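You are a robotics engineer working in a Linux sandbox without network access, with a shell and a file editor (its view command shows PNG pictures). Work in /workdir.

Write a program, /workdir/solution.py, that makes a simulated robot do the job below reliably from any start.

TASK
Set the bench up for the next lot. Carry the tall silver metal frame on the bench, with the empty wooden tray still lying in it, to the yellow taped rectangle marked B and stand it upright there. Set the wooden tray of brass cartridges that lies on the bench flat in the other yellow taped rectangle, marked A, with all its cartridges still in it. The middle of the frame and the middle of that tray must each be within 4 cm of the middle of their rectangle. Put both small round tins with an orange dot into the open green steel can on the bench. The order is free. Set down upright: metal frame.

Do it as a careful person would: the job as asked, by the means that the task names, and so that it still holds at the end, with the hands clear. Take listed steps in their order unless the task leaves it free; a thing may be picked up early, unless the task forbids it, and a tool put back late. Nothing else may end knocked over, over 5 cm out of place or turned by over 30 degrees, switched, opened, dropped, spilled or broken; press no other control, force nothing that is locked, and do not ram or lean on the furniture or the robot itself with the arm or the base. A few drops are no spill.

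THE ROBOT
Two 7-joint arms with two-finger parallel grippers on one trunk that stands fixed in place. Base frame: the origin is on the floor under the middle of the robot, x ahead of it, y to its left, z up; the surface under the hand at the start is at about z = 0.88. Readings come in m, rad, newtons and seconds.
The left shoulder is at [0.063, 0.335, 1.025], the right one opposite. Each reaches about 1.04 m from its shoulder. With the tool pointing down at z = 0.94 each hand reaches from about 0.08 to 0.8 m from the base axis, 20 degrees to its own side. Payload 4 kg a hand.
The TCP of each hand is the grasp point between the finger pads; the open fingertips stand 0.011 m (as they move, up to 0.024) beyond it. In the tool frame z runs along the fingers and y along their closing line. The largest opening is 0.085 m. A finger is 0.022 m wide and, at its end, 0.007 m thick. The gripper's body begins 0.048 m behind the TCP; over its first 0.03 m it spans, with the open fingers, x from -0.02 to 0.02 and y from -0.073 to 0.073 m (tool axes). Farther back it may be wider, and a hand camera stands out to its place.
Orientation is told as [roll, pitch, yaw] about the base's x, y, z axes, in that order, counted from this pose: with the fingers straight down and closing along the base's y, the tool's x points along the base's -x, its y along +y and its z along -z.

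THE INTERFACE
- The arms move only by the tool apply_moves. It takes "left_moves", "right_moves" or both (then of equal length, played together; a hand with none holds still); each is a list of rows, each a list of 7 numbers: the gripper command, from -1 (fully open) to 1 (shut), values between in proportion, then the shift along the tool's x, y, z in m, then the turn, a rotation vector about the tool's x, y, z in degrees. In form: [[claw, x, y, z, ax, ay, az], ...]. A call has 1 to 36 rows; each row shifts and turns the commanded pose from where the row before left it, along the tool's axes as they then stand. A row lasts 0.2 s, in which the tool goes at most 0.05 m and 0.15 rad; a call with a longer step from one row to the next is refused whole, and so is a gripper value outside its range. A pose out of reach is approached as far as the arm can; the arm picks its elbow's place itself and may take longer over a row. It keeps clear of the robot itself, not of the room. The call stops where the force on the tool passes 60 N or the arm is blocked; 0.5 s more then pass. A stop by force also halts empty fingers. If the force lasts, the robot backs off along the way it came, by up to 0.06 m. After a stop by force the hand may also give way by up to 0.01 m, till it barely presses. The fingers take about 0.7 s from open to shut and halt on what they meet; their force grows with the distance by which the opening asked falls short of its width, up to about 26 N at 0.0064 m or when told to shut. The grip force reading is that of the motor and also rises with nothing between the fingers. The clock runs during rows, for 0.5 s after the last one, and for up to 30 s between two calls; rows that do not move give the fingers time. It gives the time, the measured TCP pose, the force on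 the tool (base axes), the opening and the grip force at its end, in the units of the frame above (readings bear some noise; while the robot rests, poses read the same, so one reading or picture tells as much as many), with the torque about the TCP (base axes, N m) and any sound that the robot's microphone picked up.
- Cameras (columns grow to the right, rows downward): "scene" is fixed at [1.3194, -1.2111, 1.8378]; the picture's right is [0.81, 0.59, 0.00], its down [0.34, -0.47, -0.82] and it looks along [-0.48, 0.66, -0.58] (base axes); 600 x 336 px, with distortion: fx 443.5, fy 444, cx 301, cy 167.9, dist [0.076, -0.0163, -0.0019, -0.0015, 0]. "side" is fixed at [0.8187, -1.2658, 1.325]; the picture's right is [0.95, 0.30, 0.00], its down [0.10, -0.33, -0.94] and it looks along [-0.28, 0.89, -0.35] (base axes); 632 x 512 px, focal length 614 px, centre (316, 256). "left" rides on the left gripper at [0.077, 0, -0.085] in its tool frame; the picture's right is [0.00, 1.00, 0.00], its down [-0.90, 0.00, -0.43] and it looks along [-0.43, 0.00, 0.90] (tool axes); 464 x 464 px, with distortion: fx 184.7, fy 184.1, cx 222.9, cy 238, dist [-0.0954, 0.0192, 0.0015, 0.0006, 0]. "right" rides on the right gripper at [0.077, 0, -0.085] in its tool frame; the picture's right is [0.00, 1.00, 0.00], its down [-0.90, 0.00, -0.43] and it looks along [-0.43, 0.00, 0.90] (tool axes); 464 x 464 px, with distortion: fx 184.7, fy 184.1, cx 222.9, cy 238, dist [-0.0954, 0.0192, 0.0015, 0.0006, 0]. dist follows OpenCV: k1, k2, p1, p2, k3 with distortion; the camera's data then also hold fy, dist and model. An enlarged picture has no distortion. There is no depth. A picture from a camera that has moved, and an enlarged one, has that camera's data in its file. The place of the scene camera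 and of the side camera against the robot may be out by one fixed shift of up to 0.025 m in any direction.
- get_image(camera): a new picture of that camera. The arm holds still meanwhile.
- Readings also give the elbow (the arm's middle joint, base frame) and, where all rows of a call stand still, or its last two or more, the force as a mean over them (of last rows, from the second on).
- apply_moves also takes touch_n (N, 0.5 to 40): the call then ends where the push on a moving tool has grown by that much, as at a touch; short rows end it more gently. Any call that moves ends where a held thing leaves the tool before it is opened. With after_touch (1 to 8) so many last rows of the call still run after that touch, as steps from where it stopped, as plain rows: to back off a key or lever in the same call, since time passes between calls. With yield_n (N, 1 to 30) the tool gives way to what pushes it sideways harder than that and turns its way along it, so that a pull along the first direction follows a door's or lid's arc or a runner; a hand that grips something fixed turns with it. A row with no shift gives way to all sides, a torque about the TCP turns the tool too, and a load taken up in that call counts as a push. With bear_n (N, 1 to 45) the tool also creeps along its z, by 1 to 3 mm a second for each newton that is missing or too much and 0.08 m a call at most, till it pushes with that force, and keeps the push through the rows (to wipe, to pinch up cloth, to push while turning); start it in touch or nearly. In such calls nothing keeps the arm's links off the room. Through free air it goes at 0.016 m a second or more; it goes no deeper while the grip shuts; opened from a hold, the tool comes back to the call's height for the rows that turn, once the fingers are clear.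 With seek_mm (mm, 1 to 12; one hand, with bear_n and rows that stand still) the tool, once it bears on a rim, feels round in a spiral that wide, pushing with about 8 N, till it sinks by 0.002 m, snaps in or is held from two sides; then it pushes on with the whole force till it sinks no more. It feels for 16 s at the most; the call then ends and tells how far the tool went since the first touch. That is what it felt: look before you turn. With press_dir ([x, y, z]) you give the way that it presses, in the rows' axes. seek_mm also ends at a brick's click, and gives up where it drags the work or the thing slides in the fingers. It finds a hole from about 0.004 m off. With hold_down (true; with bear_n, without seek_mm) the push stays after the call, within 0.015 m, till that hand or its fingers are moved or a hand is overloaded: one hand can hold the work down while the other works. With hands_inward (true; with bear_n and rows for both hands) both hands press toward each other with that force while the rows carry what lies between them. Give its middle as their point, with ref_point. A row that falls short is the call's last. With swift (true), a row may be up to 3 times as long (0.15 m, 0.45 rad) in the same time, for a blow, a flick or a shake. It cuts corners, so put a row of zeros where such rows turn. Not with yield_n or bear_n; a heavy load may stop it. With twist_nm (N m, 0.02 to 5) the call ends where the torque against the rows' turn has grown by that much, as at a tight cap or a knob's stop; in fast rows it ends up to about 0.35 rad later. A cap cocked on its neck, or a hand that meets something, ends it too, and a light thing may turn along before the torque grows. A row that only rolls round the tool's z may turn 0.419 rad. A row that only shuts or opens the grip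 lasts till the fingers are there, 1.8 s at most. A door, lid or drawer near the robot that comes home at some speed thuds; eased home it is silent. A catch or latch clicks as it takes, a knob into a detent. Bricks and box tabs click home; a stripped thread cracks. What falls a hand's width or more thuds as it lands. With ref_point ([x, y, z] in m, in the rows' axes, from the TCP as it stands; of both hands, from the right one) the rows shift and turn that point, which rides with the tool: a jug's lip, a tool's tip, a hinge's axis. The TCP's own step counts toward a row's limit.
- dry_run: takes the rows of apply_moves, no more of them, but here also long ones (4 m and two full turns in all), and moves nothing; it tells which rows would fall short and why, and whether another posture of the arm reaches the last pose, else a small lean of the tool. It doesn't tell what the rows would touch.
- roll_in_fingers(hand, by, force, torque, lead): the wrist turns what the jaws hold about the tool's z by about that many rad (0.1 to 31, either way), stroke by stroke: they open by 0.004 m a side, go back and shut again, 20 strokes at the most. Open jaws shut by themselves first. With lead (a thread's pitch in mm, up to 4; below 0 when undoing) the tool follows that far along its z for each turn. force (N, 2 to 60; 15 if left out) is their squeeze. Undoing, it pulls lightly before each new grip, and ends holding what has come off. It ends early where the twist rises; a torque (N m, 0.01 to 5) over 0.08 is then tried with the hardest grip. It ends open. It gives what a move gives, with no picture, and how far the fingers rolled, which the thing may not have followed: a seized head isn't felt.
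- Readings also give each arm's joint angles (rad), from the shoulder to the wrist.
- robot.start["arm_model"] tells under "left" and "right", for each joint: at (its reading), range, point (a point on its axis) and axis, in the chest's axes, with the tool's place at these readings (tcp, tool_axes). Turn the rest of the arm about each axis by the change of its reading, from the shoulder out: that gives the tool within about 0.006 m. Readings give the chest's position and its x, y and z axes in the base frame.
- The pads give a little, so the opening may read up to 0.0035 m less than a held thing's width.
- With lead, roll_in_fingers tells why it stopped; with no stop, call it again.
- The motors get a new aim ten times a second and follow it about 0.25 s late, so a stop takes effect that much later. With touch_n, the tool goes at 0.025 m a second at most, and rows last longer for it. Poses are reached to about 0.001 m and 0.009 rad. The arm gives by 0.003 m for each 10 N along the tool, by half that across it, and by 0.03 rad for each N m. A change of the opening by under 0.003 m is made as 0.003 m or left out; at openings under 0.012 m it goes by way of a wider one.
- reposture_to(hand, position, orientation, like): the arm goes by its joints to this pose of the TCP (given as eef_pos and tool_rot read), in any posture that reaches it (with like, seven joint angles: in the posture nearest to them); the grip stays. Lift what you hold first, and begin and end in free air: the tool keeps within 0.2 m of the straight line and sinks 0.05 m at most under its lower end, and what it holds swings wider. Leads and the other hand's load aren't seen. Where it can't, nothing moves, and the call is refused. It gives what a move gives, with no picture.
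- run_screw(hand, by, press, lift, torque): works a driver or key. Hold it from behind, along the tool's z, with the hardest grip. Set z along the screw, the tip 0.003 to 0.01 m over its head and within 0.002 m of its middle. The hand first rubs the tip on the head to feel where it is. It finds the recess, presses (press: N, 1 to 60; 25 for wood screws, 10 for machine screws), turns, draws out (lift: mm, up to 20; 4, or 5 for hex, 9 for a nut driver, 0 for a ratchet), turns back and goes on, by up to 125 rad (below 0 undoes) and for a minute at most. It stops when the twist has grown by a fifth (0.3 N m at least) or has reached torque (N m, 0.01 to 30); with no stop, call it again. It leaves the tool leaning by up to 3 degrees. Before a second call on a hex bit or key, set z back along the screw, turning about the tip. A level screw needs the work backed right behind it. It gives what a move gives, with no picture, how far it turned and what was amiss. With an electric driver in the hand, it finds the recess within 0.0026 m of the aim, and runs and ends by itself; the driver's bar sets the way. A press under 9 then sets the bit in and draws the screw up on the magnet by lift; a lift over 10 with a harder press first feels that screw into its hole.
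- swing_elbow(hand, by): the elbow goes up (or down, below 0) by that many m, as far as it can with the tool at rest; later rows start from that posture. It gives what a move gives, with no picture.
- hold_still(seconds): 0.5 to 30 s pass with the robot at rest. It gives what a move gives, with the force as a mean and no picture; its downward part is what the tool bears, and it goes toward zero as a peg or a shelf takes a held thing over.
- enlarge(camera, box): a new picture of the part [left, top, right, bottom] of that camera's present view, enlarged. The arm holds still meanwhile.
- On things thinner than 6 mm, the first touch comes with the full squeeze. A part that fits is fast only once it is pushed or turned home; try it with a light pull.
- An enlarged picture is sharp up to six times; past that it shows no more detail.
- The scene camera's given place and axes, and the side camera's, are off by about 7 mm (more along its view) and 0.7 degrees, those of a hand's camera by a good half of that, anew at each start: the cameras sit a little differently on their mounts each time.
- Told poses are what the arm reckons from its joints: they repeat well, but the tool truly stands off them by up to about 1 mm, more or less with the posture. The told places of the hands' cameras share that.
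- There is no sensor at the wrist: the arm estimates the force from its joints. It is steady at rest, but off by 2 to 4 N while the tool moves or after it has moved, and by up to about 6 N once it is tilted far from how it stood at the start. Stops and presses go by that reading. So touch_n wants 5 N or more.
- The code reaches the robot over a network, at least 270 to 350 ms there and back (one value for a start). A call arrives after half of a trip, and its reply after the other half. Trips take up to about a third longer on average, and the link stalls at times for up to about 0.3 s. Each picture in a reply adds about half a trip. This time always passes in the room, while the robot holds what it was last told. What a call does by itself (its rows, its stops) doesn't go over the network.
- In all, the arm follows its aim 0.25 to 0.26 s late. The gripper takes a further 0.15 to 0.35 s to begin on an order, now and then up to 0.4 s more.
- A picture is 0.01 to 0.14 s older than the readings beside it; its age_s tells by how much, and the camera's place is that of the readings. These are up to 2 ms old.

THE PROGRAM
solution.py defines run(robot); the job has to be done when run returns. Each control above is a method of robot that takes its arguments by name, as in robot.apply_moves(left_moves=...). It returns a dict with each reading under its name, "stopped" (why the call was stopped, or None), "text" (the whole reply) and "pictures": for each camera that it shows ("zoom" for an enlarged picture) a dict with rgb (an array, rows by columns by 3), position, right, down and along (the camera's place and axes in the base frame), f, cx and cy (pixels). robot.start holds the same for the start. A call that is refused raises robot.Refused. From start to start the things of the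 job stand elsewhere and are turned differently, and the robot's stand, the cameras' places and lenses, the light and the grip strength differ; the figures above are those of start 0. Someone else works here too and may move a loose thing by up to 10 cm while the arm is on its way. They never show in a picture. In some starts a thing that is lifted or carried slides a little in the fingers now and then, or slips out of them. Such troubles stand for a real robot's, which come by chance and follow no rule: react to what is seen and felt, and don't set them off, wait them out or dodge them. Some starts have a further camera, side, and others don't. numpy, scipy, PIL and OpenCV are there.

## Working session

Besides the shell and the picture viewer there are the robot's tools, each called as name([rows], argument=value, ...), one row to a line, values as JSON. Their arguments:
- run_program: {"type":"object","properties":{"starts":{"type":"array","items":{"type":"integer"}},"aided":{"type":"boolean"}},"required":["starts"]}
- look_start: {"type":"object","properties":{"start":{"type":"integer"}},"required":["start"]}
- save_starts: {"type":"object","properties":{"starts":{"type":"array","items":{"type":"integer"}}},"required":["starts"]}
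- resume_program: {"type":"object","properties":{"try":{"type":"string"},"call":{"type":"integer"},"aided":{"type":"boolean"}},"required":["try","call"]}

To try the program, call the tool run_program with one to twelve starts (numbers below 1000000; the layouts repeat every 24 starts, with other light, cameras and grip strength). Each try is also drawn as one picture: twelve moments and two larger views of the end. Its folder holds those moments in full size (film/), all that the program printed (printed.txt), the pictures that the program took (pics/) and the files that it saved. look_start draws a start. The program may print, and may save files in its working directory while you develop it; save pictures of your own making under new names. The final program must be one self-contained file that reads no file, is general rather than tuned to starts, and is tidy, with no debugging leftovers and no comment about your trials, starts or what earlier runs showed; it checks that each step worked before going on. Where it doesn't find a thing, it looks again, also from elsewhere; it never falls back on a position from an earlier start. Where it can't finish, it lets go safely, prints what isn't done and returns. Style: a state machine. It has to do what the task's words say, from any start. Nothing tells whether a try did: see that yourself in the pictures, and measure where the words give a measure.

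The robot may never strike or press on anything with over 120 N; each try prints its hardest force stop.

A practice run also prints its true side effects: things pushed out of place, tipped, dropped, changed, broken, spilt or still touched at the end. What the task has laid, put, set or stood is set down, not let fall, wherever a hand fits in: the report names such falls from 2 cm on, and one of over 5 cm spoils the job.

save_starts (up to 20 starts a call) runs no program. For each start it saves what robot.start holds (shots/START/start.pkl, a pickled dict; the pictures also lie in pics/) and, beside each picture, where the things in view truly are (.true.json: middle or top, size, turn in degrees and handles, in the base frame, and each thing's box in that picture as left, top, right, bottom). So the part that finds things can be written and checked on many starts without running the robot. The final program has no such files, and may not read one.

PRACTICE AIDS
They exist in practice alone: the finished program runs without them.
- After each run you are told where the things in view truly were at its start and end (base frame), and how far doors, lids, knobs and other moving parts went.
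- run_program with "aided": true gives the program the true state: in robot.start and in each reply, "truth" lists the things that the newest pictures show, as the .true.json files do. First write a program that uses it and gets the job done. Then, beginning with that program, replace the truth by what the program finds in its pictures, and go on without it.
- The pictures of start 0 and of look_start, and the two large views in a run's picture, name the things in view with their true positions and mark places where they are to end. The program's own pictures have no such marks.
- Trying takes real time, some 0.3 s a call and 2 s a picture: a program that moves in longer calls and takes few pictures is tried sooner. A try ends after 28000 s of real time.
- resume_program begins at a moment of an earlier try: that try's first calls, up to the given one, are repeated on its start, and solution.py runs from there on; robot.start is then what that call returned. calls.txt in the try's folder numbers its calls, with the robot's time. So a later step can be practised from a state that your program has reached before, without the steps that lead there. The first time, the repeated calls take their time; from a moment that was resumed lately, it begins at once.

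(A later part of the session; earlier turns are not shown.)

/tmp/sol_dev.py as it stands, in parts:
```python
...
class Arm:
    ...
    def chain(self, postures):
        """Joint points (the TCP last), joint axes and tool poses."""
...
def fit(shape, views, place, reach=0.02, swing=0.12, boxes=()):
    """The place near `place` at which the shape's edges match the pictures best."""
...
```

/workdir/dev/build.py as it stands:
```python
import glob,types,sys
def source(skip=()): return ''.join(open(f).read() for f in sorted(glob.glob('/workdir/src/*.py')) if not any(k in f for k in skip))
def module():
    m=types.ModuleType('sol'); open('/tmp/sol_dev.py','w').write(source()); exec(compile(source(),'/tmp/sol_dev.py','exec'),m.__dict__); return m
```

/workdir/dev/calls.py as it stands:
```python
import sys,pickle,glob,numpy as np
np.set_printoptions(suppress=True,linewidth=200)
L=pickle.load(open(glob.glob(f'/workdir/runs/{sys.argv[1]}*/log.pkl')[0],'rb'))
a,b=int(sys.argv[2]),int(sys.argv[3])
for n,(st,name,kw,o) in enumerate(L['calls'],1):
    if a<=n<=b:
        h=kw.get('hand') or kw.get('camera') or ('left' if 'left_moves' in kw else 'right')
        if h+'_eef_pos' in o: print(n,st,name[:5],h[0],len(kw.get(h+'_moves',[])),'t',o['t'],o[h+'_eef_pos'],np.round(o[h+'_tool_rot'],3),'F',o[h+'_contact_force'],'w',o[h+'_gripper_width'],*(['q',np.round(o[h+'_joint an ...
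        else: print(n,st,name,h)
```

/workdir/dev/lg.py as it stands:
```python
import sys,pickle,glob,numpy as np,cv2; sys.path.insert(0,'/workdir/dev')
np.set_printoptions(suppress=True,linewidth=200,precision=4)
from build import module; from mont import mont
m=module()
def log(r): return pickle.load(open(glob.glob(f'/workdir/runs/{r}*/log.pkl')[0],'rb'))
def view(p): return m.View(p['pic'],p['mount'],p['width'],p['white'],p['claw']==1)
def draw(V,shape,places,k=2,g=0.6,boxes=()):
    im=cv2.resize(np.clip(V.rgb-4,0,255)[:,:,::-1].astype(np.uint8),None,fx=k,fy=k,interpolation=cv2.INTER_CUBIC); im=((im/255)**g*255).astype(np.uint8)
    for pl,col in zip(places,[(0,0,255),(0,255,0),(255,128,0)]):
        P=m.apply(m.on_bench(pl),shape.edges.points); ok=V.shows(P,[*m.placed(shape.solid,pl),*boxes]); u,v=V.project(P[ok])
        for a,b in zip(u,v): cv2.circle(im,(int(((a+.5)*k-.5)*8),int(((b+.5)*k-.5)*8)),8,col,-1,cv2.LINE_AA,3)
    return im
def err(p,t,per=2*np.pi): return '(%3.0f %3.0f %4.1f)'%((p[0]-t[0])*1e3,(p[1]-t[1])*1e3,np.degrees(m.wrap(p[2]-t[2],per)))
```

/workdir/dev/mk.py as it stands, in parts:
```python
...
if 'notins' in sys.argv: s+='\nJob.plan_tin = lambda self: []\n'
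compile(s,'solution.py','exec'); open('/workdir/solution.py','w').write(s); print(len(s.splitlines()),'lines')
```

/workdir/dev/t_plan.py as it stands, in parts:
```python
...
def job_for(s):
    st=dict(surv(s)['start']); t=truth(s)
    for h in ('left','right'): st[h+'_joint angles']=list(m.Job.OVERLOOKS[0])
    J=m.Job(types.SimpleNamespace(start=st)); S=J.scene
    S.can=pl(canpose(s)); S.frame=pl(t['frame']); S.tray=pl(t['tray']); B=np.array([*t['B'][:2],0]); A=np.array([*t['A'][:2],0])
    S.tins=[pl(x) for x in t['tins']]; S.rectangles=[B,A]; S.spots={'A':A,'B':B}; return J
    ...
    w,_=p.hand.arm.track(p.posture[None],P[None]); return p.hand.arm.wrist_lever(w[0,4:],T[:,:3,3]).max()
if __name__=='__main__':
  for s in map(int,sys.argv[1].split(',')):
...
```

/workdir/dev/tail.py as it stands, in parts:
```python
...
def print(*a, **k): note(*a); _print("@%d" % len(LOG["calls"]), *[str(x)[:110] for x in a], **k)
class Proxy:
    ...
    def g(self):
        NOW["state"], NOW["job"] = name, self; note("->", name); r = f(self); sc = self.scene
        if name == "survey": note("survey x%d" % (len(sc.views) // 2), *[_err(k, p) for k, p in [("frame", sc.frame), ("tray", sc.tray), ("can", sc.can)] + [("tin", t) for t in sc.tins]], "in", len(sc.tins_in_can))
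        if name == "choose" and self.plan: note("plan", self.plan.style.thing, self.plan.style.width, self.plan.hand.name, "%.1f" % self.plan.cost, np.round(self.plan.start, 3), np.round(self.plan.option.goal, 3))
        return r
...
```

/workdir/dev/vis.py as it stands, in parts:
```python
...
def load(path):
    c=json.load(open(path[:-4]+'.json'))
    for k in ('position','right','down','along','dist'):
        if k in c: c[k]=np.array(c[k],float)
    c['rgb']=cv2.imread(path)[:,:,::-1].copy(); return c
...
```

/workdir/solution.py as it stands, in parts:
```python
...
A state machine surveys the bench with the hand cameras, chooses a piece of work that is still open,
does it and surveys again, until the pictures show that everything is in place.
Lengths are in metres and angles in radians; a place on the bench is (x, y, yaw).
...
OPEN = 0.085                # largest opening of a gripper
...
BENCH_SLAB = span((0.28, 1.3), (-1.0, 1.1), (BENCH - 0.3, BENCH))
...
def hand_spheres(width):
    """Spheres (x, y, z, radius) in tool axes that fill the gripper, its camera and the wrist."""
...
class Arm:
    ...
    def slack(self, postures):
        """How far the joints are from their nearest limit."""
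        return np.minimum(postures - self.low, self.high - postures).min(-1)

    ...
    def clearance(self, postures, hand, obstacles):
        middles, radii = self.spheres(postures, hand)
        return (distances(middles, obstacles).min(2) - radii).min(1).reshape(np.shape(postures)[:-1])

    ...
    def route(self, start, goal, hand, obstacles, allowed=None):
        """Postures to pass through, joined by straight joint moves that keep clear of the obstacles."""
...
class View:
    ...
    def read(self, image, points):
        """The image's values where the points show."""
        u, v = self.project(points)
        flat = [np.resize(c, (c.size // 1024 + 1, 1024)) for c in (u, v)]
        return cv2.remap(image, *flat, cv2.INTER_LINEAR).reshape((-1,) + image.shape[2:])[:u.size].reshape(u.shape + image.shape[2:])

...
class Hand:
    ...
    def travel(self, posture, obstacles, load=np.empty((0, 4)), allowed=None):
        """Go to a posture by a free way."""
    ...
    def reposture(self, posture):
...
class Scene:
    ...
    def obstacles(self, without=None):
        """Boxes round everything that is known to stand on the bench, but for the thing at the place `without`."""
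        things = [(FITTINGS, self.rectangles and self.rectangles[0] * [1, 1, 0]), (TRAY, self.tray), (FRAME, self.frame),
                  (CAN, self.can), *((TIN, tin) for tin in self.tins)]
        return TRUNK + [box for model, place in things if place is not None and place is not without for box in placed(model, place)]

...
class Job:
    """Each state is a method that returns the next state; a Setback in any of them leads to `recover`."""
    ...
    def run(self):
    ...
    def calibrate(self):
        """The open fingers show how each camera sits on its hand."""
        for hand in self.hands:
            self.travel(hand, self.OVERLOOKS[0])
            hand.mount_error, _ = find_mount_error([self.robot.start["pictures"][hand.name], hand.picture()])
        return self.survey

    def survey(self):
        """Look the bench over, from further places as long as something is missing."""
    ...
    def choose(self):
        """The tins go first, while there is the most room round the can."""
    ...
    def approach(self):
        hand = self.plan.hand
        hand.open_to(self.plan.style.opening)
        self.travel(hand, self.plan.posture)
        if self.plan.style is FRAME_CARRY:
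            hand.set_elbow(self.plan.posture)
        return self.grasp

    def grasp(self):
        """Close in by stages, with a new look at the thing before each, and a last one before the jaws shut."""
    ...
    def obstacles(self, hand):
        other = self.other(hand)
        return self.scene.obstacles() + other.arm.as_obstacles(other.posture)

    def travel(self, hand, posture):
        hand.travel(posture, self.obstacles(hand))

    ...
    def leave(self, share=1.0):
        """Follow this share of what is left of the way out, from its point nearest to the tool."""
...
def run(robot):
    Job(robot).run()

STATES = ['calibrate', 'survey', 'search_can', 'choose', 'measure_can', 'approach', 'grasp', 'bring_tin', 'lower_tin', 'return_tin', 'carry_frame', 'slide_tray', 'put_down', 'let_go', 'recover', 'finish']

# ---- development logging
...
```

```bash
cd /workdir; grep -v -- '->' runs/017_start7/events.txt | cut -c1-170; echo; grep -v -- '->' runs/017_start20/events.txt | cut -c1-170 | tail -62
```

```text
@17 survey x1 frame(1 2 -0.2) tray(-3 4 -0.0) can(2 2 -0.1) tin(0 3) tin(1 3) in 0
@19 plan tin 0.051 left 1.1 [0.447 0.459 0.   ] [0.447 0.459 0.   ]
@27   fit can(1 -0 0.2) q0.60 views 2
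@32   fit tin(0 0) q0.83 views 1
@34   fit tin(1 0) q0.84 views 1
@36   fit tin(1 0) q0.61 views 1
@38   entry room [4. 6.] drop 0.017
@44   fit can(0 1 0.2) q0.54 views 1
@44   entry room [4. 6.] drop 0.017
@62 survey x1 frame(1 3 -0.1) tray(-4 10 0.1) can(3 5 1.0) tin(0 3) in 1
@64 plan tin 0.051 left 1.2 [0.471 0.348 0.   ] [0.471 0.348 0.   ]
@64   fit can(1 -0 0.2) q0.60 views 2
@69   fit tin(0 0) q0.84 views 1
@71 Setback in grasp: the tin has been moved
@82 survey x1 frame(1 3 -0.4) tray(-4 10 0.1) can(2 3 0.2) tin(-0 3) in 1
@84 plan tin 0.051 left 2.9 [0.498 0.298 0.   ] [0.498 0.298 0.   ]
@84   fit can(1 -0 0.2) q0.60 views 2
@89   fit tin(-0 0) q0.83 views 1
@91   fit tin(-1 0) q0.79 views 1
@93   fit tin(-1 -0) q0.60 views 1
@95   entry room [4. 5.] drop 0.018
@103   fit can(1 1 0.1) q0.51 views 1
@103   entry room [4. 5.] drop 0.018
@120 survey x1 frame(1 3 -0.2) tray(-3 10 0.1) can(3 5 1.0) in 2
@122 plan frame 0.064 left 6.6 [0.409 0.058 0.171] [ 0.409  0.058 -0.524]
@125   fit frame(-0 0 -0.6) q0.48 views 1
@127   fit frame(-0 -0 -0.2) q0.34 views 1
@129   fit frame(0 -3 -0.1) q0.34 views 1
@147 survey x1 frame(0 2 -0.2) tray(-3 5 0.1) can(1 3 0.2) in 2
@149 plan frame 0.057 right 5.5 [0.419 0.054 2.615] [0.75  0.075 2.129]
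@154   fit frame(-1 1 -0.1) q0.57 views 1
@156   fit frame(-1 1 -0.1) q0.56 views 1
@158   fit frame(-1 2 0.2) q0.48 views 1
@185 survey x2 frame(0 1 0.1) tray(-4 10 0.1) can(1 2 0.3) in 2
@187 plan tray 0.004 right 3.1 [ 0.394 -0.428  3.317] [ 0.75  -0.195  1.571]
@191   fit tray(2 -12 0.1) q0.73 views 1
@193   fit tray(4 -22 -0.3) q0.75 views 1
@194 stop grasp stopped in row 4 (right hand): the force on the tool changed by as much as was asked; the commanded pose now lies on the row's line, as far along as the t
@194 Setback in grasp: stopped in row 4 (right hand): the force on the tool changed by as much as was asked; the commanded pose now lies on the row's line, as far along a
@206 survey x1 frame(1 2 0.2) tray(-3 10 0.1) can(3 3 0.2) in 2
@208 plan tray 0.004 right 3.3 [ 0.395 -0.428  3.317] [ 0.75  -0.195  1.571]
@213   fit tray(1 -0 0.1) q0.79 views 1
@215   fit tray(2 -13 -0.0) q0.74 views 1
@217   fit tray(2 -18 -1.0) q0.68 views 1
@231 survey x1 frame(0 2 0.3) tray(2 2 -0.5) can(3 4 0.6) in 2
@231 The bench is set up.

@143   entry room [ 1. 68.] drop 0.029
@146 Setback in bring_tin: the robot refused a move (it found no way there; nothing moved)
@163 survey x1 frame(-3 0 -0.8) tray(2 -1 0.8) can(-4 -1 -0.6) tin(-1 0) in 1
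@165 plan tin 0.051 left 1.0 [0.442 0.006 0.   ] [0.442 0.006 0.   ]
@165   fit can(2 0 -0.5) q0.81 views 1
@169   fit tin(-1 0) q0.85 views 1
@171   fit tin(-1 0) q0.82 views 1
@173   fit tin(-1 -0) q0.68 views 1
@175   entry room [ 1. 68.] drop 0.029
@178 Setback in bring_tin: the robot refused a move (it found no way there; nothing moved)
@180 stop return_tin stopped (left hand): the held thing left the tool; the commanded pose is now the measured one
@180 return_tin heard: thud
@180 Setback in return_tin: stopped (left hand): the held thing left the tool; the commanded pose is now the measured one
@190 survey x1 frame(-2 1 -0.8) tray(2 -1 0.8) can(-2 -1 -0.5) tin(-1 -1) in 1
@192 plan tin 0.051 left 2.6 [ 0.549 -0.188  0.   ] [ 0.549 -0.188  0.   ]
@192   fit can(2 0 -0.5) q0.81 views 1
@196   fit tin(-0 0) q0.80 views 1
@198   fit tin(-0 0) q0.74 views 1
@200   fit tin(-0 0) q0.67 views 1
@202   entry room [ 1. 68.] drop 0.027
@204 Setback in bring_tin: the robot refused a move (it found no way there; nothing moved)
@218 survey x1 frame(-3 0 -0.8) tray(2 -2 0.8) can(-4 -1 -0.5) tin(-1 -2) in 1
@220 plan tin 0.051 left 2.6 [ 0.55  -0.188  0.   ] [ 0.55  -0.188  0.   ]
@220   fit can(2 0 -0.5) q0.81 views 1
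@224   fit tin(-0 0) q0.83 views 1
@226   fit tin(-0 0) q0.78 views 1
@228   fit tin(-1 -0) q0.70 views 1
@230   entry room [ 1. 68.] drop 0.027
@232 Setback in bring_tin: the robot refused a move (it found no way there; nothing moved)
@246 survey x1 frame(-3 1 -0.5) tray(2 -1 0.8) can(-1 -1 -0.5) tin(-1 -1) in 1
@248 plan tin 0.051 left 2.6 [ 0.55  -0.188  0.   ] [ 0.55  -0.188  0.   ]
@248   fit can(2 0 -0.5) q0.81 views 1
@252   fit tin(-0 1) q0.83 views 1
@254   fit tin(-1 1) q0.78 views 1
@256   fit tin(-1 1) q0.70 views 1
@258   entry room [ 1. 68.] drop 0.027
@265   fit can(6 2 -0.5) q0.71 views 1
@265   entry room [ 1. 68.] drop 0.031
@327 survey x4 frame(-3 0 -0.4) tray(2 -1 0.8) can(-3 -1 -0.4) in 1
@386 survey x4 frame(-3 -0 -0.8) tray(2 -1 0.8) can(-3 -1 -0.4) in 1
@388 plan frame 0.064 left 6.3 [0.638 0.088 0.144] [ 0.638  0.088 -0.524]
@391   fit frame(-0 -0 -0.8) q0.48 views 1
@393   fit frame(-1 -1 -1.5) q0.35 views 1
@395   fit frame(0 -2 0.4) q0.34 views 1
@455 survey x4 frame(-2 0 -0.5) tray(2 -1 0.8) can(-4 -1 -0.5) in 1
@457 plan frame 0.057 right 5.1 [0.637 0.086 2.609] [0.845 0.056 1.92 ]
@462   fit frame(1 2 0.1) q0.51 views 1
@464   fit frame(1 1 0.2) q0.48 views 1
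@466   fit frame(1 3 -0.5) q0.45 views 1
@529 survey x4 frame(-5 -0 0.1) tray(2 -1 0.8) can(0 -0 -0.4) in 1
@531 plan tray 0.004 right 4.9 [ 0.708 -0.589  3.399] [ 0.85  -0.2   -1.571]
@535   fit tray(2 -12 0.2) q0.71 views 1
@537   fit tray(3 -13 0.3) q0.69 views 1
@539   fit tray(7 -27 0.3) q0.51 views 1
@539 Setback in grasp: the tray is no longer between the jaws
@595 survey x4 frame(-4 -1 0.3) tray(2 -1 0.8) can(1 -0 -0.5) in 1
@597 plan tray 0.004 right 5.0 [ 0.708 -0.589  3.399] [ 0.85  -0.2   -1.571]
@602   fit tray(0 -1 0.8) q0.75 views 1
@604   fit tray(-0 -1 0.9) q0.76 views 1
@606   fit tray(-0 -1 0.7) q0.75 views 1
@665 survey x4 frame(-4 -0 0.1) tray(0 0 0.1) can(2 -0 -0.5) in 1
@665 Not done: not both tins are seen in the can
```

```bash
cd /workdir; grep -v -- '->' runs/017_start10/events.txt | cut -c1-170 | head -62
```

```text
@17 survey x1 frame(-1 4 0.2) tray(2 5 0.2) can(3 11 3.3) tin(-0 4) tin(3 5) in 0
@19 plan tin 0.051 left 1.0 [0.494 0.138 0.   ] [0.494 0.138 0.   ]
@29   fit can(-0 3 1.1) q0.60 views 2
@33   fit tin(0 1) q0.84 views 1
@35   fit tin(0 1) q0.77 views 1
@37   fit tin(0 1) q0.57 views 1
@39 stop bring_tin stopped in row 7 (left hand): the held thing left the tool; the commanded pose is now the measured one
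@39 Setback in bring_tin: stopped in row 7 (left hand): the held thing left the tool; the commanded pose is now the measured one
@51 survey x1 frame(-1 4 0.1) tray(2 6 0.1) can(3 12 3.4) tin(0 5) tin(3 5) in 0
@53 plan tin 0.051 left 1.0 [0.495 0.139 0.   ] [0.495 0.139 0.   ]
@53   fit can(-0 3 1.1) q0.60 views 2
@56   fit tin(1 2) q0.84 views 1
@58   fit tin(1 1) q0.82 views 1
@60   fit tin(0 1) q0.64 views 1
@62   entry room [3. 5.] drop 0.018
@67   fit can(2 2 -0.4) q0.53 views 1
@67   entry room [2. 3.] drop 0.020
@84 survey x1 frame(-1 4 0.2) tray(2 5 0.2) can(3 12 3.4) tin(3 5) in 1
@86 plan tin 0.051 left 1.0 [0.431 0.496 0.   ] [0.431 0.496 0.   ]
@86   fit can(-0 3 1.1) q0.60 views 2
@89   fit tin(-1 1) q0.84 views 1
@91   fit tin(-0 2) q0.82 views 1
@93   fit tin(-0 1) q0.66 views 1
@95   entry room [3. 5.] drop 0.022
@101   fit can(2 2 -0.6) q0.54 views 1
@101   entry room [2. 4.] drop 0.024
@162 survey x4 frame(-1 4 0.2) tray(2 5 0.1) can(4 12 3.2) in 1
@232 survey x4 frame(-1 4 0.0) tray(2 6 0.2) can(4 11 3.3) in 1
@234 plan frame 0.064 left 6.9 [ 0.493 -0.183  1.885] [ 0.58  -0.07   2.269]
@237   fit frame(0 2 -1.3) q0.50 views 1
@239   fit frame(-0 0 -0.6) q0.39 views 1
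@241   fit frame(-2 0 0.8) q0.29 views 1
@241 Setback in grasp: the frame has been moved
@295 survey x4 frame(-1 4 0.1) tray(2 5 0.2) can(3 11 3.3) in 1
@297 plan frame 0.064 left 6.9 [ 0.493 -0.183  1.886] [ 0.58  -0.07   2.269]
@300   fit frame(0 1 -0.8) q0.49 views 1
@302   fit frame(-0 0 -0.4) q0.39 views 1
@304   fit frame(1 1 -2.1) q0.32 views 1
@366 survey x4 frame(-1 5 -0.4) tray(3 6 0.2) can(3 12 3.3) in 1
@368 plan frame 0.057 right 5.9 [ 0.584 -0.075  2.262] [0.8   0.066 2.051]
@374   fit frame(-2 1 3.6) q0.35 views 1
@376   fit frame(1 -3 -0.6) q0.30 views 1
@378   fit frame(2 1 -1.8) q0.34 views 1
@443 survey x4 frame(-4 5 0.4) tray(2 5 0.2) can(3 12 3.5) in 1
@445 plan tray 0.004 right 2.1 [ 0.561 -0.46   1.295] [ 0.8   -0.195  1.571]
@449   fit tray(-18 6 -0.1) q0.71 views 1
@451   fit tray(-19 6 0.0) q0.72 views 1
@453   fit tray(-26 7 -0.2) q0.68 views 1
@513 survey x4 frame(-4 5 0.4) tray(2 8 0.5) can(2 11 3.4) in 1
@515 plan tray 0.004 right 2.1 [ 0.821 -0.187  1.58 ] [ 0.8   -0.195  1.571]
@519   fit tray(-19 1 0.3) q0.70 views 1
@521   fit tray(-20 1 0.3) q0.73 views 1
@523   fit tray(-22 1 -0.2) q0.71 views 1
@584 survey x4 frame(-3 5 0.6) tray(2 7 0.4) can(3 12 3.4) in 1
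@586 plan tray 0.004 right 2.2 [ 0.823 -0.187  1.578] [ 0.8   -0.195  1.571]
@590   fit tray(-19 1 0.1) q0.73 views 1
@592   fit tray(-20 1 0.3) q0.73 views 1
@594   fit tray(-22 0 0.0) q0.74 views 1
@653 survey x4 frame(-4 5 1.2) tray(1 8 0.2) can(4 12 3.4) in 1
@655 plan tray 0.004 right 2.2 [ 0.822 -0.187  1.574] [ 0.8   -0.195  1.571]
@659   fit tray(-19 2 -0.3) q0.72 views 1
@661   fit tray(-20 1 0.1) q0.71 views 1
```

```bash
cd /workdir; cat > /tmp/t.py <<'E'
import sys; sys.path.insert(0,'/workdir/dev')
from lg import *
ims=[]
for r,n in (('017_start7',191),('017_start7',215),('017_start20',535),('017_start10',449)):
    p=[p for p in log(r)['pics'] if p['n']==n][0]; V=view(p); t=p['truth']['tray'][0]; f=m.fit(m.TRAY_SHAPE,[V],t,0.02,0.1); g=m.fit(m.TRAY_SHAPE,[V],t,0.002,0.03); print(f.quality,g.quality,err(g.place,t))
    ims.append(draw(V,m.TRAY_SHAPE,[t,f.place],k=0.9,g=0.8))
cv2.imwrite('/workdir/v/a.png',np.hstack(ims))
E
python3 /tmp/t.py; python3 dev/calls.py 017_start20 28 34 q; python3 - <<'E'
import sys; sys.path.insert(0,'/workdir/dev')
from lg import *
L=log('017_start20'); print([c[2] for c in L['calls'][30:33]])
E
```

```text
0.7252811650347605 0.7880313406513713 (  0  -0  0.1)
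0.7477482902933155 0.7954644097222222 (  0  -0  0.1)
0.7080121270541487 0.7528079264872783 (  0  -4  0.3)
0.7058976523241206 0.7196090769879695 (  0   1  0.0)
28 grasp apply l 4 t 59.3 [0.5127, 0.3695, 0.9022] [ 0.005  0.002 -2.88 ] F [-0.2, -0.1, 0.2] w 0.0724 q [-0.18  0.5  -0.13  1.7   0.07  0.94 -0.24] 
29 grasp get_image left
30 grasp apply l 1 t 62.0 [0.5123, 0.3707, 0.9024] [ 0.003  0.002 -2.88 ] F [-1.1, -0.1, -0.1] w 0.0517 q [-0.18  0.5  -0.13  1.7   0.07  0.94 -0.24] 
31 bring_tin apply l 8 t 64.5 [0.5125, 0.37, 1.0128] [ 0.005  0.003 -2.88 ] F [-2.0, 1.2, -0.7] w 0.0517 q [-0.19  0.38 -0.14  1.5   0.05  1.26 -0.22] 
32 bring_tin repos l 0 t 69.9 [0.6659, 0.5313, 1.051] [-0.136  0.543 -2.626] F [-0.6, -0.1, -1.2] w 0.0504 q [-0.12  0.48  0.1   1.37  0.34  0.85 -0.52] 
33 bring_tin repos l 0 t 72.1 [0.7815, 0.6327, 1.1651] [-0.185  1.065 -2.623] F [-0.7, -1.0, -0.8] w 0.0504 q [-0.03  0.58  0.36  1.23  0.58  0.44 -0.8 ] 
34 return_tin repos l 0 t 74.7 [0.6662, 0.529, 1.0505] [-0.129  0.536 -2.625] F [0.5, -0.5, -0.1] w 0.0504 q [-0.12  0.48  0.1   1.36  0.32  0.86 -0.51] 
[{'left_moves': [[1.0, 8.419446744138043e-19, 0.0, -0.013749999999999984, 0.0, 0.0, 0.0], [1.0, 8.419446744138043e-19, 0.0, -0.013749999999999984, 0.0, 0.0, 0.0], [1.0, 8.419446744138078e-19, 0.0, -0.01375000000000004, 0.0, 0.0, 0.0], [1.0, 8.419446744138078e-19, 0.0, -0.01375000000000004, 0.0, 0.0, 0.0], [1.0, 8.419446744138043e-19, 0.0, -0.013749999999999984, 0.0, 0.0, 0.0], [1.0, 8.419446744138043e-19, 0.0, -0.013749999999999984, 0.0, 0.0, 0.0], [1.0, 8.419446744138078e-19, 0.0, -0.01375000000000004, 0.0, 0.0, 0.0], [1.0, 8.419446744138078e-19, 0.0, -0.01375000000000004, 0.0, 0.0, 0.0]]}, {'hand': 'left', 'position': [0.6654387893710086, 0.5314524768160095, 1.0514383924227872], 'orientation':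 [-0.13608843682093674, 0.5412451328963184, -2.6278507821083017], 'like': [-0.11234459509472641, 0.4756888290902961, 0.10848319864923062, 1.3670393622146815, 0.3254188798913096, 0.850524548805108, -0.5145325111467907]}, {'hand': 'left', 'position': [0.7812482614545142, 0.6327473165985836, 1.165021580543693], 'orientation': [-0.18749004260416968, 1.0668878572066793, -2.627608860618122], 'like': [-0.037689190189452826, 0.5723776581805922, 0.35296639729846124, 1.2350787244293628, 0.6018377597826192, 0.43704909761021593, -0.8140650222935812]}]
```

View /workdir/v/a.png

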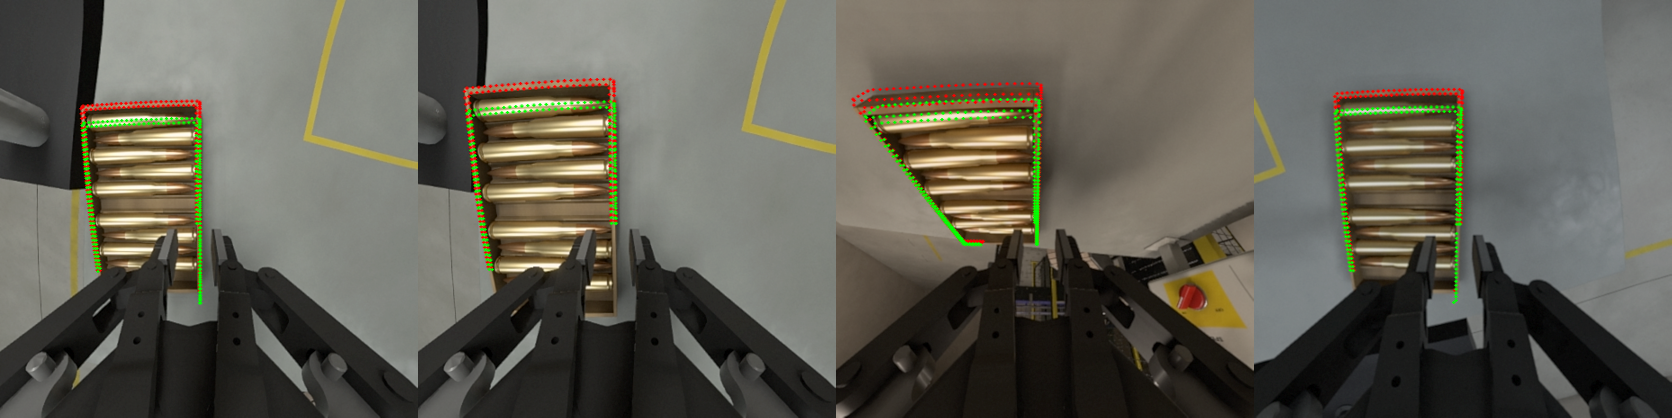

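```bash
cd /workdir; sed -n 30,40p runs/017_start20/calls.txt | cut -c1-400; grep -n -i refus runs/017_start20/calls.txt | cut -c1-400 | head; cat > /tmp/t.py <<'E'
import sys; sys.path.insert(0,'/workdir/dev')
from t_plan import *
L=log('017_start20'); J=job_for(20); a=J.hands[0].arm
q=[np.array(c[2]['like']) for c in L['calls'][31:33]]; nxt=2*q[1]-q[0]; print(q,nxt); P,_,T=a.chain(nxt); print(P[0,[3,5,7]], T[0][:3,2])
for n in range(255,268):
    c=L['calls'][n]
    if c[1]=='reposture_to': print(n+1,np.round(c[2]['like'],2),c[3]['left_joint angles'],np.round(c[2]['position'],3),c[3]['left_elbow'])
for n in (58,59,144,145,176,177,202,203,230,231):
    c=L['calls'][n]
    if c[1]=='reposture_to': print(n+1,np.round(c[2]['like'],2),np.round(c[2]['position'],3),np.round(c[2]['orientation'],3))
E
python3 /tmp/t.py
```

```text
30 62.0 s apply_moves
31 64.5 s apply_moves
32 69.9 s reposture_to
33 72.1 s reposture_to
34 74.7 s reposture_to
35 77.0 s reposture_to
36 82.4 s apply_moves
37 84.5 s apply_moves
38 87.0 s apply_moves
39 89.6 s reposture_to
40 91.1 s apply_moves
[array([-0.1123,  0.4757,  0.1085,  1.367 ,  0.3254,  0.8505, -0.5145]), array([-0.0377,  0.5724,  0.353 ,  1.2351,  0.6018,  0.437 , -0.8141])] [ 0.037   0.6691  0.5974  1.1031  0.8783  0.0236 -1.1136]
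[[0.324  0.3266 1.3524]
 [0.6021 0.4689 1.3172]
 [0.8699 0.6202 1.2825]] [ 0.8651  0.4889 -0.1119]
259 [ 0.63  0.85 -0.24  0.72  0.72  1.08 -0.35] [0.635, 0.85, -0.232, 0.717, 0.709, 1.086, -0.337] [ 0.737 -0.087  1.075] [0.317, 0.1469, 1.3039]
260 [ 0.66  0.87  0.21  0.58  0.86  0.8  -0.51] [0.654, 0.862, 0.194, 0.588, 0.89, 0.789, -0.527] [0.875 0.012 1.254] [0.3171, 0.1388, 1.298]
261 [ 0.3   0.9   0.62  0.72  0.77  0.29 -0.92] [0.304, 0.904, 0.623, 0.719, 0.773, 0.295, -0.922] [0.982 0.372 1.278] [0.3799, 0.2371, 1.2818]
262 [ 0.29  0.93  0.69  0.71  1.09 -0.04 -1.36] [0.283, 0.927, 0.653, 0.707, 0.927, -0.026, -1.164] [1.008 0.305 1.299] [0.3872, 0.2421, 1.2741]
263 [ 0.28  0.96  0.75  0.7   1.42 -0.37 -1.81] [0.271, 0.955, 0.712, 0.695, 1.452, -0.354, -1.812] [1.01  0.241 1.244] [0.3951, 0.2441, 1.265]
264 [ 0.19  1.09  1.26  0.33  1.73 -1.07 -2.21] [0.199, 1.082, 1.225, 0.351, 1.759, -1.058, -2.196] [0.963 0.263 1.126] [0.4289, 0.265, 1.2168]
59 [-0.09  0.54  0.19  1.25  0.48  0.67 -0.31] [0.742 0.586 1.109] [-0.486  0.707 -3.075]
60 [ 0.03  0.7   0.54  1.01  0.91  0.07 -0.92] [0.897 0.593 1.297] [-1.322  1.234  2.289]
145 [ 0.52  0.7  -0.04  0.76  0.31  0.67 -0.64] [ 0.81  -0.061  1.225] [ 0.48   0.961 -2.927]
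146 [ 0.43  0.69  0.31  0.89  0.95  0.11 -1.27] [0.923 0.129 1.341] [ 1.312  1.445 -1.92 ]
177 [ 0.53  0.91 -0.31  0.66  0.32  0.46 -0.81] [ 0.803 -0.218  1.164] [ 0.968  0.747 -2.685]
178 [ 0.4   0.81  0.17  0.76  0.94 -0.06 -1.02] [0.935 0.02  1.327] [-2.198  1.508  0.61 ]
203 [ 0.85  0.56  0.35  0.73  0.57  1.12 -0.55] [0.72  0.037 1.318] [-0.497  0.974  2.751]
204 [ 0.66  0.58  0.39  0.91  0.98  0.49 -0.72] [0.845 0.109 1.385] [-1.401  1.101  1.822]
231 [ 0.92  0.63  0.5   0.71  0.41  1.11 -0.15] [0.724 0.005 1.285] [-0.789  0.721  2.318]
232 [ 0.69  0.62  0.5   0.88  0.85  0.47 -0.45] [0.856 0.115 1.38 ] [-1.452  0.888  1.782]
```

```bash
cd /workdir; cat > dev/replay.py <<'E'
"""Replay a logged run offline: the same code gets the same replies; refused calls are shown."""
from lg import *
import types
class Stop(Exception): pass
def replay(r,until,src=None):
    L=log(r); pics={p['n']:p for p in L['pics']}
    src=src or open('/workdir/solution.py').read(); src=src[:src.index('\nSTATES =')]
    M=types.ModuleType('x'); exec(src,M.__dict__)
    class R:
        start=L['start']; n=0; refused=[]
        class Refused(Exception): pass
        def __getattr__(s,name):
            def call(**kw):
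                if s.n>=until: raise Stop
                st,nm,k,o=L['calls'][s.n]
                if nm!=name or (name=='reposture_to' and np.abs(np.subtract(k['like'],kw['like'])).max()>0.02):
                    s.refused.append((s.n,name,kw)); raise s.Refused('x')
                s.n+=1; o=dict(o)
                if s.n in pics: o['pictures']={('zoom' if name=='enlarge' else kw['camera']):pics[s.n]['pic']}
                return o
            return call
    rb=R(); J=M.Job(rb)
    try: J.run()
    except Stop: pass
    return J,rb,L
if __name__=='__main__':
    J,rb,L=replay(sys.argv[1],int(sys.argv[2]))
    for n,name,kw in rb.refused:
        a=J.hands[kw.get('hand')=='right'].arm; q0=np.array(L['calls'][n-1][3][kw['hand']+'_joint angles']); q=np.array(kw['like']); P=a.chain(np.linspace(q0,q,5))[0]
        print(n,np.round(q0,2),np.round(q,2),'tcp',P[-1,7],'elbow-tcp',np.round(P[:,3,2]-P[:,7,2],3),'elbow-wrist',np.round(P[:,3,2]-P[:,5,2],3),np.round(kw['orientation'],2))
E
python3 dev/replay.py 017_start20 236
```

```text
Setback in bring_tin: the robot refused a move (x)
Setback in bring_tin: the robot refused a move (x)
Setback in return_tin: stopped in row 6 (left hand): the held thing left the tool; the commanded pose is now the measured one
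Setback in grasp: the tin has been moved
Setback in bring_tin: the robot refused a move (x)
Setback in bring_tin: the robot refused a move (x)
Setback in return_tin: stopped (left hand): the held thing left the tool; the commanded pose is now the measured one
Setback in bring_tin: the robot refused a move (x)
Setback in bring_tin: the robot refused a move (x)
33 [-0.03  0.58  0.36  1.23  0.58  0.44 -0.8 ] [ 0.11  0.8   0.8   0.86  1.18 -0.34 -1.49] tcp [0.9554 0.4783 1.3386] elbow-tcp [ 0.212  0.127  0.052 -0.001 -0.026] elbow-wrist [ 0.064  0.046  0.025  0.003 -0.02 ] [-1.65  1.32  1.62]
60 [ 0.04  0.7   0.56  1.01  0.83  0.05 -0.86] [ 0.15  0.86  0.89  0.76  1.33 -0.54 -1.53] tcp [0.9748 0.3922 1.3118] elbow-tcp [ 0.045  0.004 -0.021 -0.028 -0.017] elbow-wrist [ 0.021  0.006 -0.009 -0.025 -0.041] [-1.4   1.11  1.65]
146 [ 0.44  0.69  0.34  0.89  0.85  0.1  -1.19] [ 0.33  0.68  0.65  1.02  1.6  -0.45 -1.9 ] tcp [0.9202 0.2472 1.2805] elbow-tcp [ 0.006 -0.003  0.005  0.03   0.069] elbow-wrist [-0.004  0.001  0.004  0.007  0.009] [-0.22  1.37  2.71]
178 [ 0.39  0.81  0.15  0.76  0.97 -0.05 -1.03] [ 0.28  0.7   0.65  0.87  1.57 -0.57 -1.23] tcp [0.9257 0.2239 1.3333] elbow-tcp [-0.013 -0.027 -0.027 -0.014  0.01 ] elbow-wrist [-0.003 -0.006 -0.012 -0.02  -0.03 ] [-1.39  0.82  1.39]
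204 [ 0.66  0.58  0.39  0.91  0.98  0.49 -0.72] [ 0.47  0.6   0.43  1.09  1.38 -0.14 -0.88] tcp [0.8875 0.1216 1.3213] elbow-tcp [-0.01  -0.01  -0.001  0.019  0.05 ] elbow-wrist [-0.033 -0.019 -0.004  0.01   0.025] [-1.45  0.84  1.43]
232 [ 0.7   0.62  0.53  0.88  0.82  0.47 -0.42] [ 0.46  0.61  0.5   1.06  1.3  -0.17 -0.75] tcp [0.8973 0.1537 1.3471] elbow-tcp [-0.016 -0.023 -0.02  -0.005  0.022] elbow-wrist [-0.04  -0.027 -0.014 -0.001  0.012] [-1.53  0.75  1.4 ]
```

```bash
cd /workdir; cat > /tmp/x.py <<'E'

import pickle
def run(robot):
    J = Job(robot); J.calibrate(); J.survey(); h = J.hands[0]; J.travel(J.hands[1], J.PARKED)
    obs = J.obstacles(h) + [BENCH_SLAB]; sp = hand_spheres(OPEN); rng = np.random.default_rng(1); data = []
    def attempt(q):
        q0 = h.posture
        try: h.reposture(q); data.append((q0, q, h.posture, None)); return True
        except Setback as e: data.append((q0, q, None, str(e))); return False
    mid = np.array([0.35, 0.7, 0.5, 0.9, 1.1, 0.0, -1.1])
    for k in range(260):
        for _ in range(3000):
            q0 = h.posture; q = q0 + np.clip(0.35 * (mid - q0), -0.4, 0.4) + rng.uniform(-1, 1, 7) * [0.3, 0.25, 0.4, 0.3, 0.6, 0.7, 0.6]
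            leg = np.linspace(q0, q, 12); P = h.arm.chain(leg)[0]
            if h.arm.slack(q) > 0 and h.arm.clearance(leg, sp, obs).min() > min(0.06, h.arm.clearance(q0, sp, obs) - 0.002) and (P[:, 3, 2] - P[:, 7, 2]).min() > -0.1: break
        else: break
        attempt(q)
    pickle.dump(data, open("hops.pkl", "wb")); print(len(data), sum(d[2] is None for d in data))
E
python3 - <<'E'
import sys; sys.path.insert(0,'/workdir/dev')
from build import source
open('/workdir/solution.py','w').write(source()+open('/tmp/x.py').read())
E
```

```text
(no output)
```

run_program(starts=[20], aided=true)

```text
start 20: the program ran to its end; ended at 754 s after 280 calls; force stops 0; side effects: none; picture: runs/018_start20/film.png
truly, at the start (base frame, m): metal frame middle [0.641, 0.088, 1.045], turned 9.0 degrees; taped spot B top [0.85, 0.07, 0.88], turned -90.0 degrees; part-filled wooden tray middle [0.706, -0.588, 0.893], turned -166.0 degrees; taped spot A top [0.85, -0.2, 0.88], turned -90.0 degrees; orange-dot desiccant tin middle [0.445, 0.003, 0.887], turned -118.0 degrees; orange-dot desiccant tin middle [0.512, 0.37, 0.887], turned -127.0 degrees
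truly, at the end (base frame, m): metal frame middle [0.641, 0.088, 1.045], turned 9.0 degrees; taped spot B top [0.85, 0.07, 0.88], turned -90.0 degrees; part-filled wooden tray middle [0.706, -0.588, 0.893], turned -166.0 degrees; taped spot A top [0.85, -0.2, 0.88], turned -90.0 degrees; orange-dot desiccant tin middle [0.445, 0.003, 0.887], turned -118.0 degrees; orange-dot desiccant tin middle [0.512, 0.37, 0.887], turned -127.0 degrees; bench scale middle [0.885, 0.53, 1.06], turned -90.0 degrees; bench scale tare button middle [0.712, 0.47, 0.944], slid to -0.0 (shut 0.0, open 0.002); rubber stamp middle [0.975, 0.715, 0.919], turned -90.0 degrees; lot card middle [0.75, 0.74, 0.881], turned -90.0 degrees; lot 2208 steel can middle [0.958, 0.272, 0.971], turned 97.0 degrees; ink pad middle [1.105, 0.72, 0.888], turned -90.0 degrees; spray bottle middle [0.85, 0.89, 1.015], turned -90.0 degrees; spray bottle trigger middle [0.85, 0.926, 1.105], turned to -0.0 degrees (shut 0.0, open 20.0); can lid middle [1.151, 0.296, 1.209], turned to 103.0 degrees (shut 0.0, open 103.0); reject bin middle [1.06, 0.875, 0.942], turned -90.0 degrees
truly, parts that move: can latch turns from 0 (shut) to 70 (open) degrees: -0 at the start, -0 to -0 on the way, -0 at the end; bench scale tare button slides from 0 (shut) to 2 (open) mm: -0 at the start, -0 to -0 on the way, -0 at the end; spray bottle trigger turns from 0 (shut) to 20 (open) degrees: -0 at the start, -0 to -0 on the way, -0 at the end; can lid turns from 0 (shut) to 103 (open) degrees: 103 at the start, 103 to 103 on the way, 103 at the end; right bench drawer slides from 0 (shut) to 360 (open) mm: 0 at the start, 0 to 0 on the way, 0 at the end; tray belt start button slides from 0 (shut) to 4 (open) mm: -0 at the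 start, -0 to -0 on the way, -0 at the end; blue belt start button slides from 0 (shut) to 4 (open) mm: -0 at the start, -0 to -0 on the way, -0 at the end; reset button slides from 0 (shut) to 4 (open) mm: -0 at the start, -0 to -0 on the way, -0 at the end
260 4
```

```bash
cd /workdir; cat > /tmp/t.py <<'E'
import sys; sys.path.insert(0,'/workdir/dev')
from t_plan import *
D=pickle.load(open('/workdir/runs/018_start20/hops.pkl','rb')); a=job_for(20).hands[0].arm
def desc(q0,q):
    P,_,T=a.chain(np.linspace(q0,q,9)); return 'tcp %s z0 %.2f el-tcp min %.3f end %.3f  toolz %.2f->%.2f'%(np.round(P[-1,7],2),P[0,7,2],(P[:,3,2]-P[:,7,2]).min(),P[-1,3,2]-P[-1,7,2],T[0,2,2],T[-1,2,2])
for q0,q,r,e in D:
    if r is None: print('REF',np.round(q0,2),np.round(q,2),desc(q0,q),e[-40:])
    elif np.abs(r-q).max()>0.3: print('DEV',np.round(q0,2),np.round(q,2),np.round(r,2),desc(q0,q))
ok=[d for d in D if d[2] is not None]
print(np.percentile([np.abs(d[2]-d[1]).max() for d in ok],[50,90,99]))
print('flips',sum(d[0][5]*d[1][5]<0 for d in ok),'low elbow',np.sort([np.diff(a.chain(d[2])[0][0,[7,3],2])[0] for d in ok])[:12])
E
python3 /tmp/t.py
```

```text
REF [ 0.18  0.64  0.11  0.95  0.99  0.04 -1.13] [ 0.02  0.8   0.39  0.88  0.46 -0.44 -0.82] tcp [0.97 0.4  1.36] z0 1.35 el-tcp min -0.050 end -0.050  toolz -0.03->0.25 e (it found no way there; nothing moved)
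DEV [ 0.69  0.63  0.86  0.76  2.   -0.65 -0.71] [ 0.36  0.78  0.8   0.83  1.59 -0.2  -1.37] [ 0.23  0.73  0.42  0.82  2.24 -0.07 -1.76] tcp [0.96 0.3  1.35] z0 1.40 el-tcp min -0.043 end -0.034  toolz -0.20->0.01
REF [ 0.17  0.59  0.86  0.99  1.01  1.1  -0.99] [ 0.26  0.73  0.62  0.98  1.55  0.73 -1.12] tcp [0.82 0.57 1.39] z0 1.40 el-tcp min -0.060 end -0.052  toolz -0.03->0.21 e (it found no way there; nothing moved)
REF [ 0.28  0.63  0.63  0.88  0.9   0.97 -1.02] [ 0.59  0.77  0.97  0.96  1.26  0.31 -1.02] tcp [0.9  0.34 1.4 ] z0 1.35 el-tcp min -0.078 end -0.078  toolz -0.17->0.18 e (it found no way there; nothing moved)
REF [ 0.15  0.61  0.58  0.76  0.76  1.11 -0.95] [ 0.2   0.8   0.17  0.64  0.98  0.29 -0.81] tcp [0.97 0.29 1.36] z0 1.36 el-tcp min -0.041 end -0.041  toolz -0.28->-0.00 e (it found no way there; nothing moved)
[0.0213 0.0621 0.1253]
flips 53 low elbow [-0.0997 -0.099  -0.0973 -0.0971 -0.097  -0.0969 -0.095  -0.0949 -0.0948 -0.0942 -0.094  -0.0939]
```

```bash
cd /workdir; cat > /tmp/x.py <<'E'

import pickle
H = np.array([[-0.03,0.58,0.36,1.23,0.58,0.44,-0.8, 0.11,0.8,0.8,0.86,1.18,-0.34,-1.49],[0.04,0.7,0.56,1.01,0.83,0.05,-0.86, 0.15,0.86,0.89,0.76,1.33,-0.54,-1.53],
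 [0.44,0.69,0.34,0.89,0.85,0.1,-1.19, 0.33,0.68,0.65,1.02,1.6,-0.45,-1.9],[0.39,0.81,0.15,0.76,0.97,-0.05,-1.03, 0.28,0.7,0.65,0.87,1.57,-0.57,-1.23],
 [0.66,0.58,0.39,0.91,0.98,0.49,-0.72, 0.47,0.6,0.43,1.09,1.38,-0.14,-0.88],[0.7,0.62,0.53,0.88,0.82,0.47,-0.42, 0.46,0.61,0.5,1.06,1.3,-0.17,-0.75],
 [0.18,0.64,0.11,0.95,0.99,0.04,-1.13, 0.02,0.8,0.39,0.88,0.46,-0.44,-0.82],[0.17,0.59,0.86,0.99,1.01,1.1,-0.99, 0.26,0.73,0.62,0.98,1.55,0.73,-1.12],
 [0.28,0.63,0.63,0.88,0.9,0.97,-1.02, 0.59,0.77,0.97,0.96,1.26,0.31,-1.02],[0.15,0.61,0.58,0.76,0.76,1.11,-0.95, 0.2,0.8,0.17,0.64,0.98,0.29,-0.81]]).reshape(-1,2,7)
def run(robot):
    J = Job(robot); J.calibrate(); J.survey(); h = J.hands[0]; J.travel(J.hands[1], J.PARKED)
    obs = J.obstacles(h); sp = hand_spheres(OPEN)
    def attempt(q):
        try: h.reposture(q); return "ok%.2f" % np.abs(h.posture - q).max()
        except Setback as e: return "REF"
    def go(q):
        way = h.arm.route(h.posture, q, sp, obs + [BENCH_SLAB]); r = []
        for a, b in zip(way[:-1], way[1:]):
            for s in np.linspace(a, b, 1 + int(np.ceil(np.abs(b - a).max() / 0.4)))[1:]: r.append(attempt(s))
        return r.count("REF"), round(float(np.abs(h.posture - q).max()), 2)
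    def trial(H):
        for a, b in H:
            g = go(a); r = attempt(b); more = []
            if r == "REF": more = [attempt(s) for s in np.linspace(a, b, 4)[1:]]
            print(g, r, more, "%.3f" % h.width)
    trial(H)
    J.survey(); J.choose(); J.approach()
    try: J.grasp(); J.leave()
    except Setback as e: print(e); return
    J.scene.tins = []; obs = J.obstacles(h)
    trial(H[:6])
E
python3 - <<'E'
import sys; sys.path.insert(0,'/workdir/dev')
from build import source
open('/workdir/solution.py','w').write(source()+open('/tmp/x.py').read())
E
```

```text
(no output)
```

run_program(starts=[44], aided=true)

```text
start 44: the program ran to its end; ended at 249 s after 122 calls; force stops 0; side effects: desiccant is still touched; picture: runs/019_start44/film.png
truly, at the start (base frame, m): metal frame middle [0.641, 0.088, 1.045], turned 9.0 degrees; taped spot B top [0.85, 0.07, 0.88], turned -90.0 degrees; part-filled wooden tray middle [0.706, -0.588, 0.893], turned -166.0 degrees; taped spot A top [0.85, -0.2, 0.88], turned -90.0 degrees; orange-dot desiccant tin middle [0.445, 0.003, 0.887], turned -118.0 degrees; lot 2208 steel can top [0.962, 0.273, 0.883], turned 97.0 degrees; orange-dot desiccant tin middle [0.512, 0.37, 0.887], turned -127.0 degrees
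truly, at the end (base frame, m): metal frame middle [0.641, 0.088, 1.045], turned 9.0 degrees; taped spot B top [0.85, 0.07, 0.88], turned -90.0 degrees; part-filled wooden tray middle [0.706, -0.588, 0.893], turned -166.0 degrees; taped spot A top [0.85, -0.2, 0.88], turned -90.0 degrees; orange-dot desiccant tin middle [0.445, 0.003, 0.887], turned -118.0 degrees; lot 2208 steel can top [0.962, 0.273, 0.883], turned 97.0 degrees; orange-dot desiccant tin middle [0.914, 0.147, 1.341], turned 92.0 degrees; can latch middle [1.143, 0.295, 1.372], turned to -0.0 degrees (shut 0.0, open 70.0); can lid middle [1.151, 0.296, 1.209], turned to 103.0 degrees (shut 0.0, open 103.0); lot 2208 steel can middle [0.958, 0.272, 0.971], turned 97.0 degrees
truly, parts that move: bench scale tare button slides from 0 (shut) to 2 (open) mm: -0 at the start, -0 to -0 on the way, -0 at the end; spray bottle trigger turns from 0 (shut) to 20 (open) degrees: -0 at the start, -0 to -0 on the way, -0 at the end; can latch turns from 0 (shut) to 70 (open) degrees: -0 at the start, -0 to -0 on the way, -0 at the end; can lid turns from 0 (shut) to 103 (open) degrees: 103 at the start, 103 to 103 on the way, 103 at the end; left bench drawer slides from 0 (shut) to 360 (open) mm: 0 at the start, 0 to 0 on the way, 0 at the end
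(0, 0.01) ok0.07 [] 0.085
(0, 0.04) ok0.04 [] 0.085
(0, 0.04) ok0.02 [] 0.085
(0, 0.21) ok0.03 [] 0.085
(0, 0.0) ok0.07 [] 0.085
(0, 0.02) ok0.06 [] 0.085
(0, 0.04) REF ['ok0.06', 'ok0.02', 'ok0.02'] 0.085
(0, 0.01) REF ['ok0.00', 'ok0.01', 'ok0.01'] 0.085
(0, 0.01) ok0.02 [] 0.085
(0, 0.02) REF ['ok0.03', 'ok0.03', 'ok0.05'] 0.085
(0, 0.01) REF ['ok0.02', 'ok0.03', 'ok0.07'] 0.051
(0, 0.11) REF ['ok0.05', 'ok0.06', 'ok0.04'] 0.051
(1, 0.34) ok0.01 [] 0.051
(0, 0.04) REF ['ok0.05', 'ok0.02', 'ok0.02'] 0.051
(0, 0.0) REF ['ok0.01', 'ok0.07', 'ok0.07'] 0.051
(0, 0.01) REF ['ok0.03', 'ok0.15', 'ok0.05'] 0.051
```

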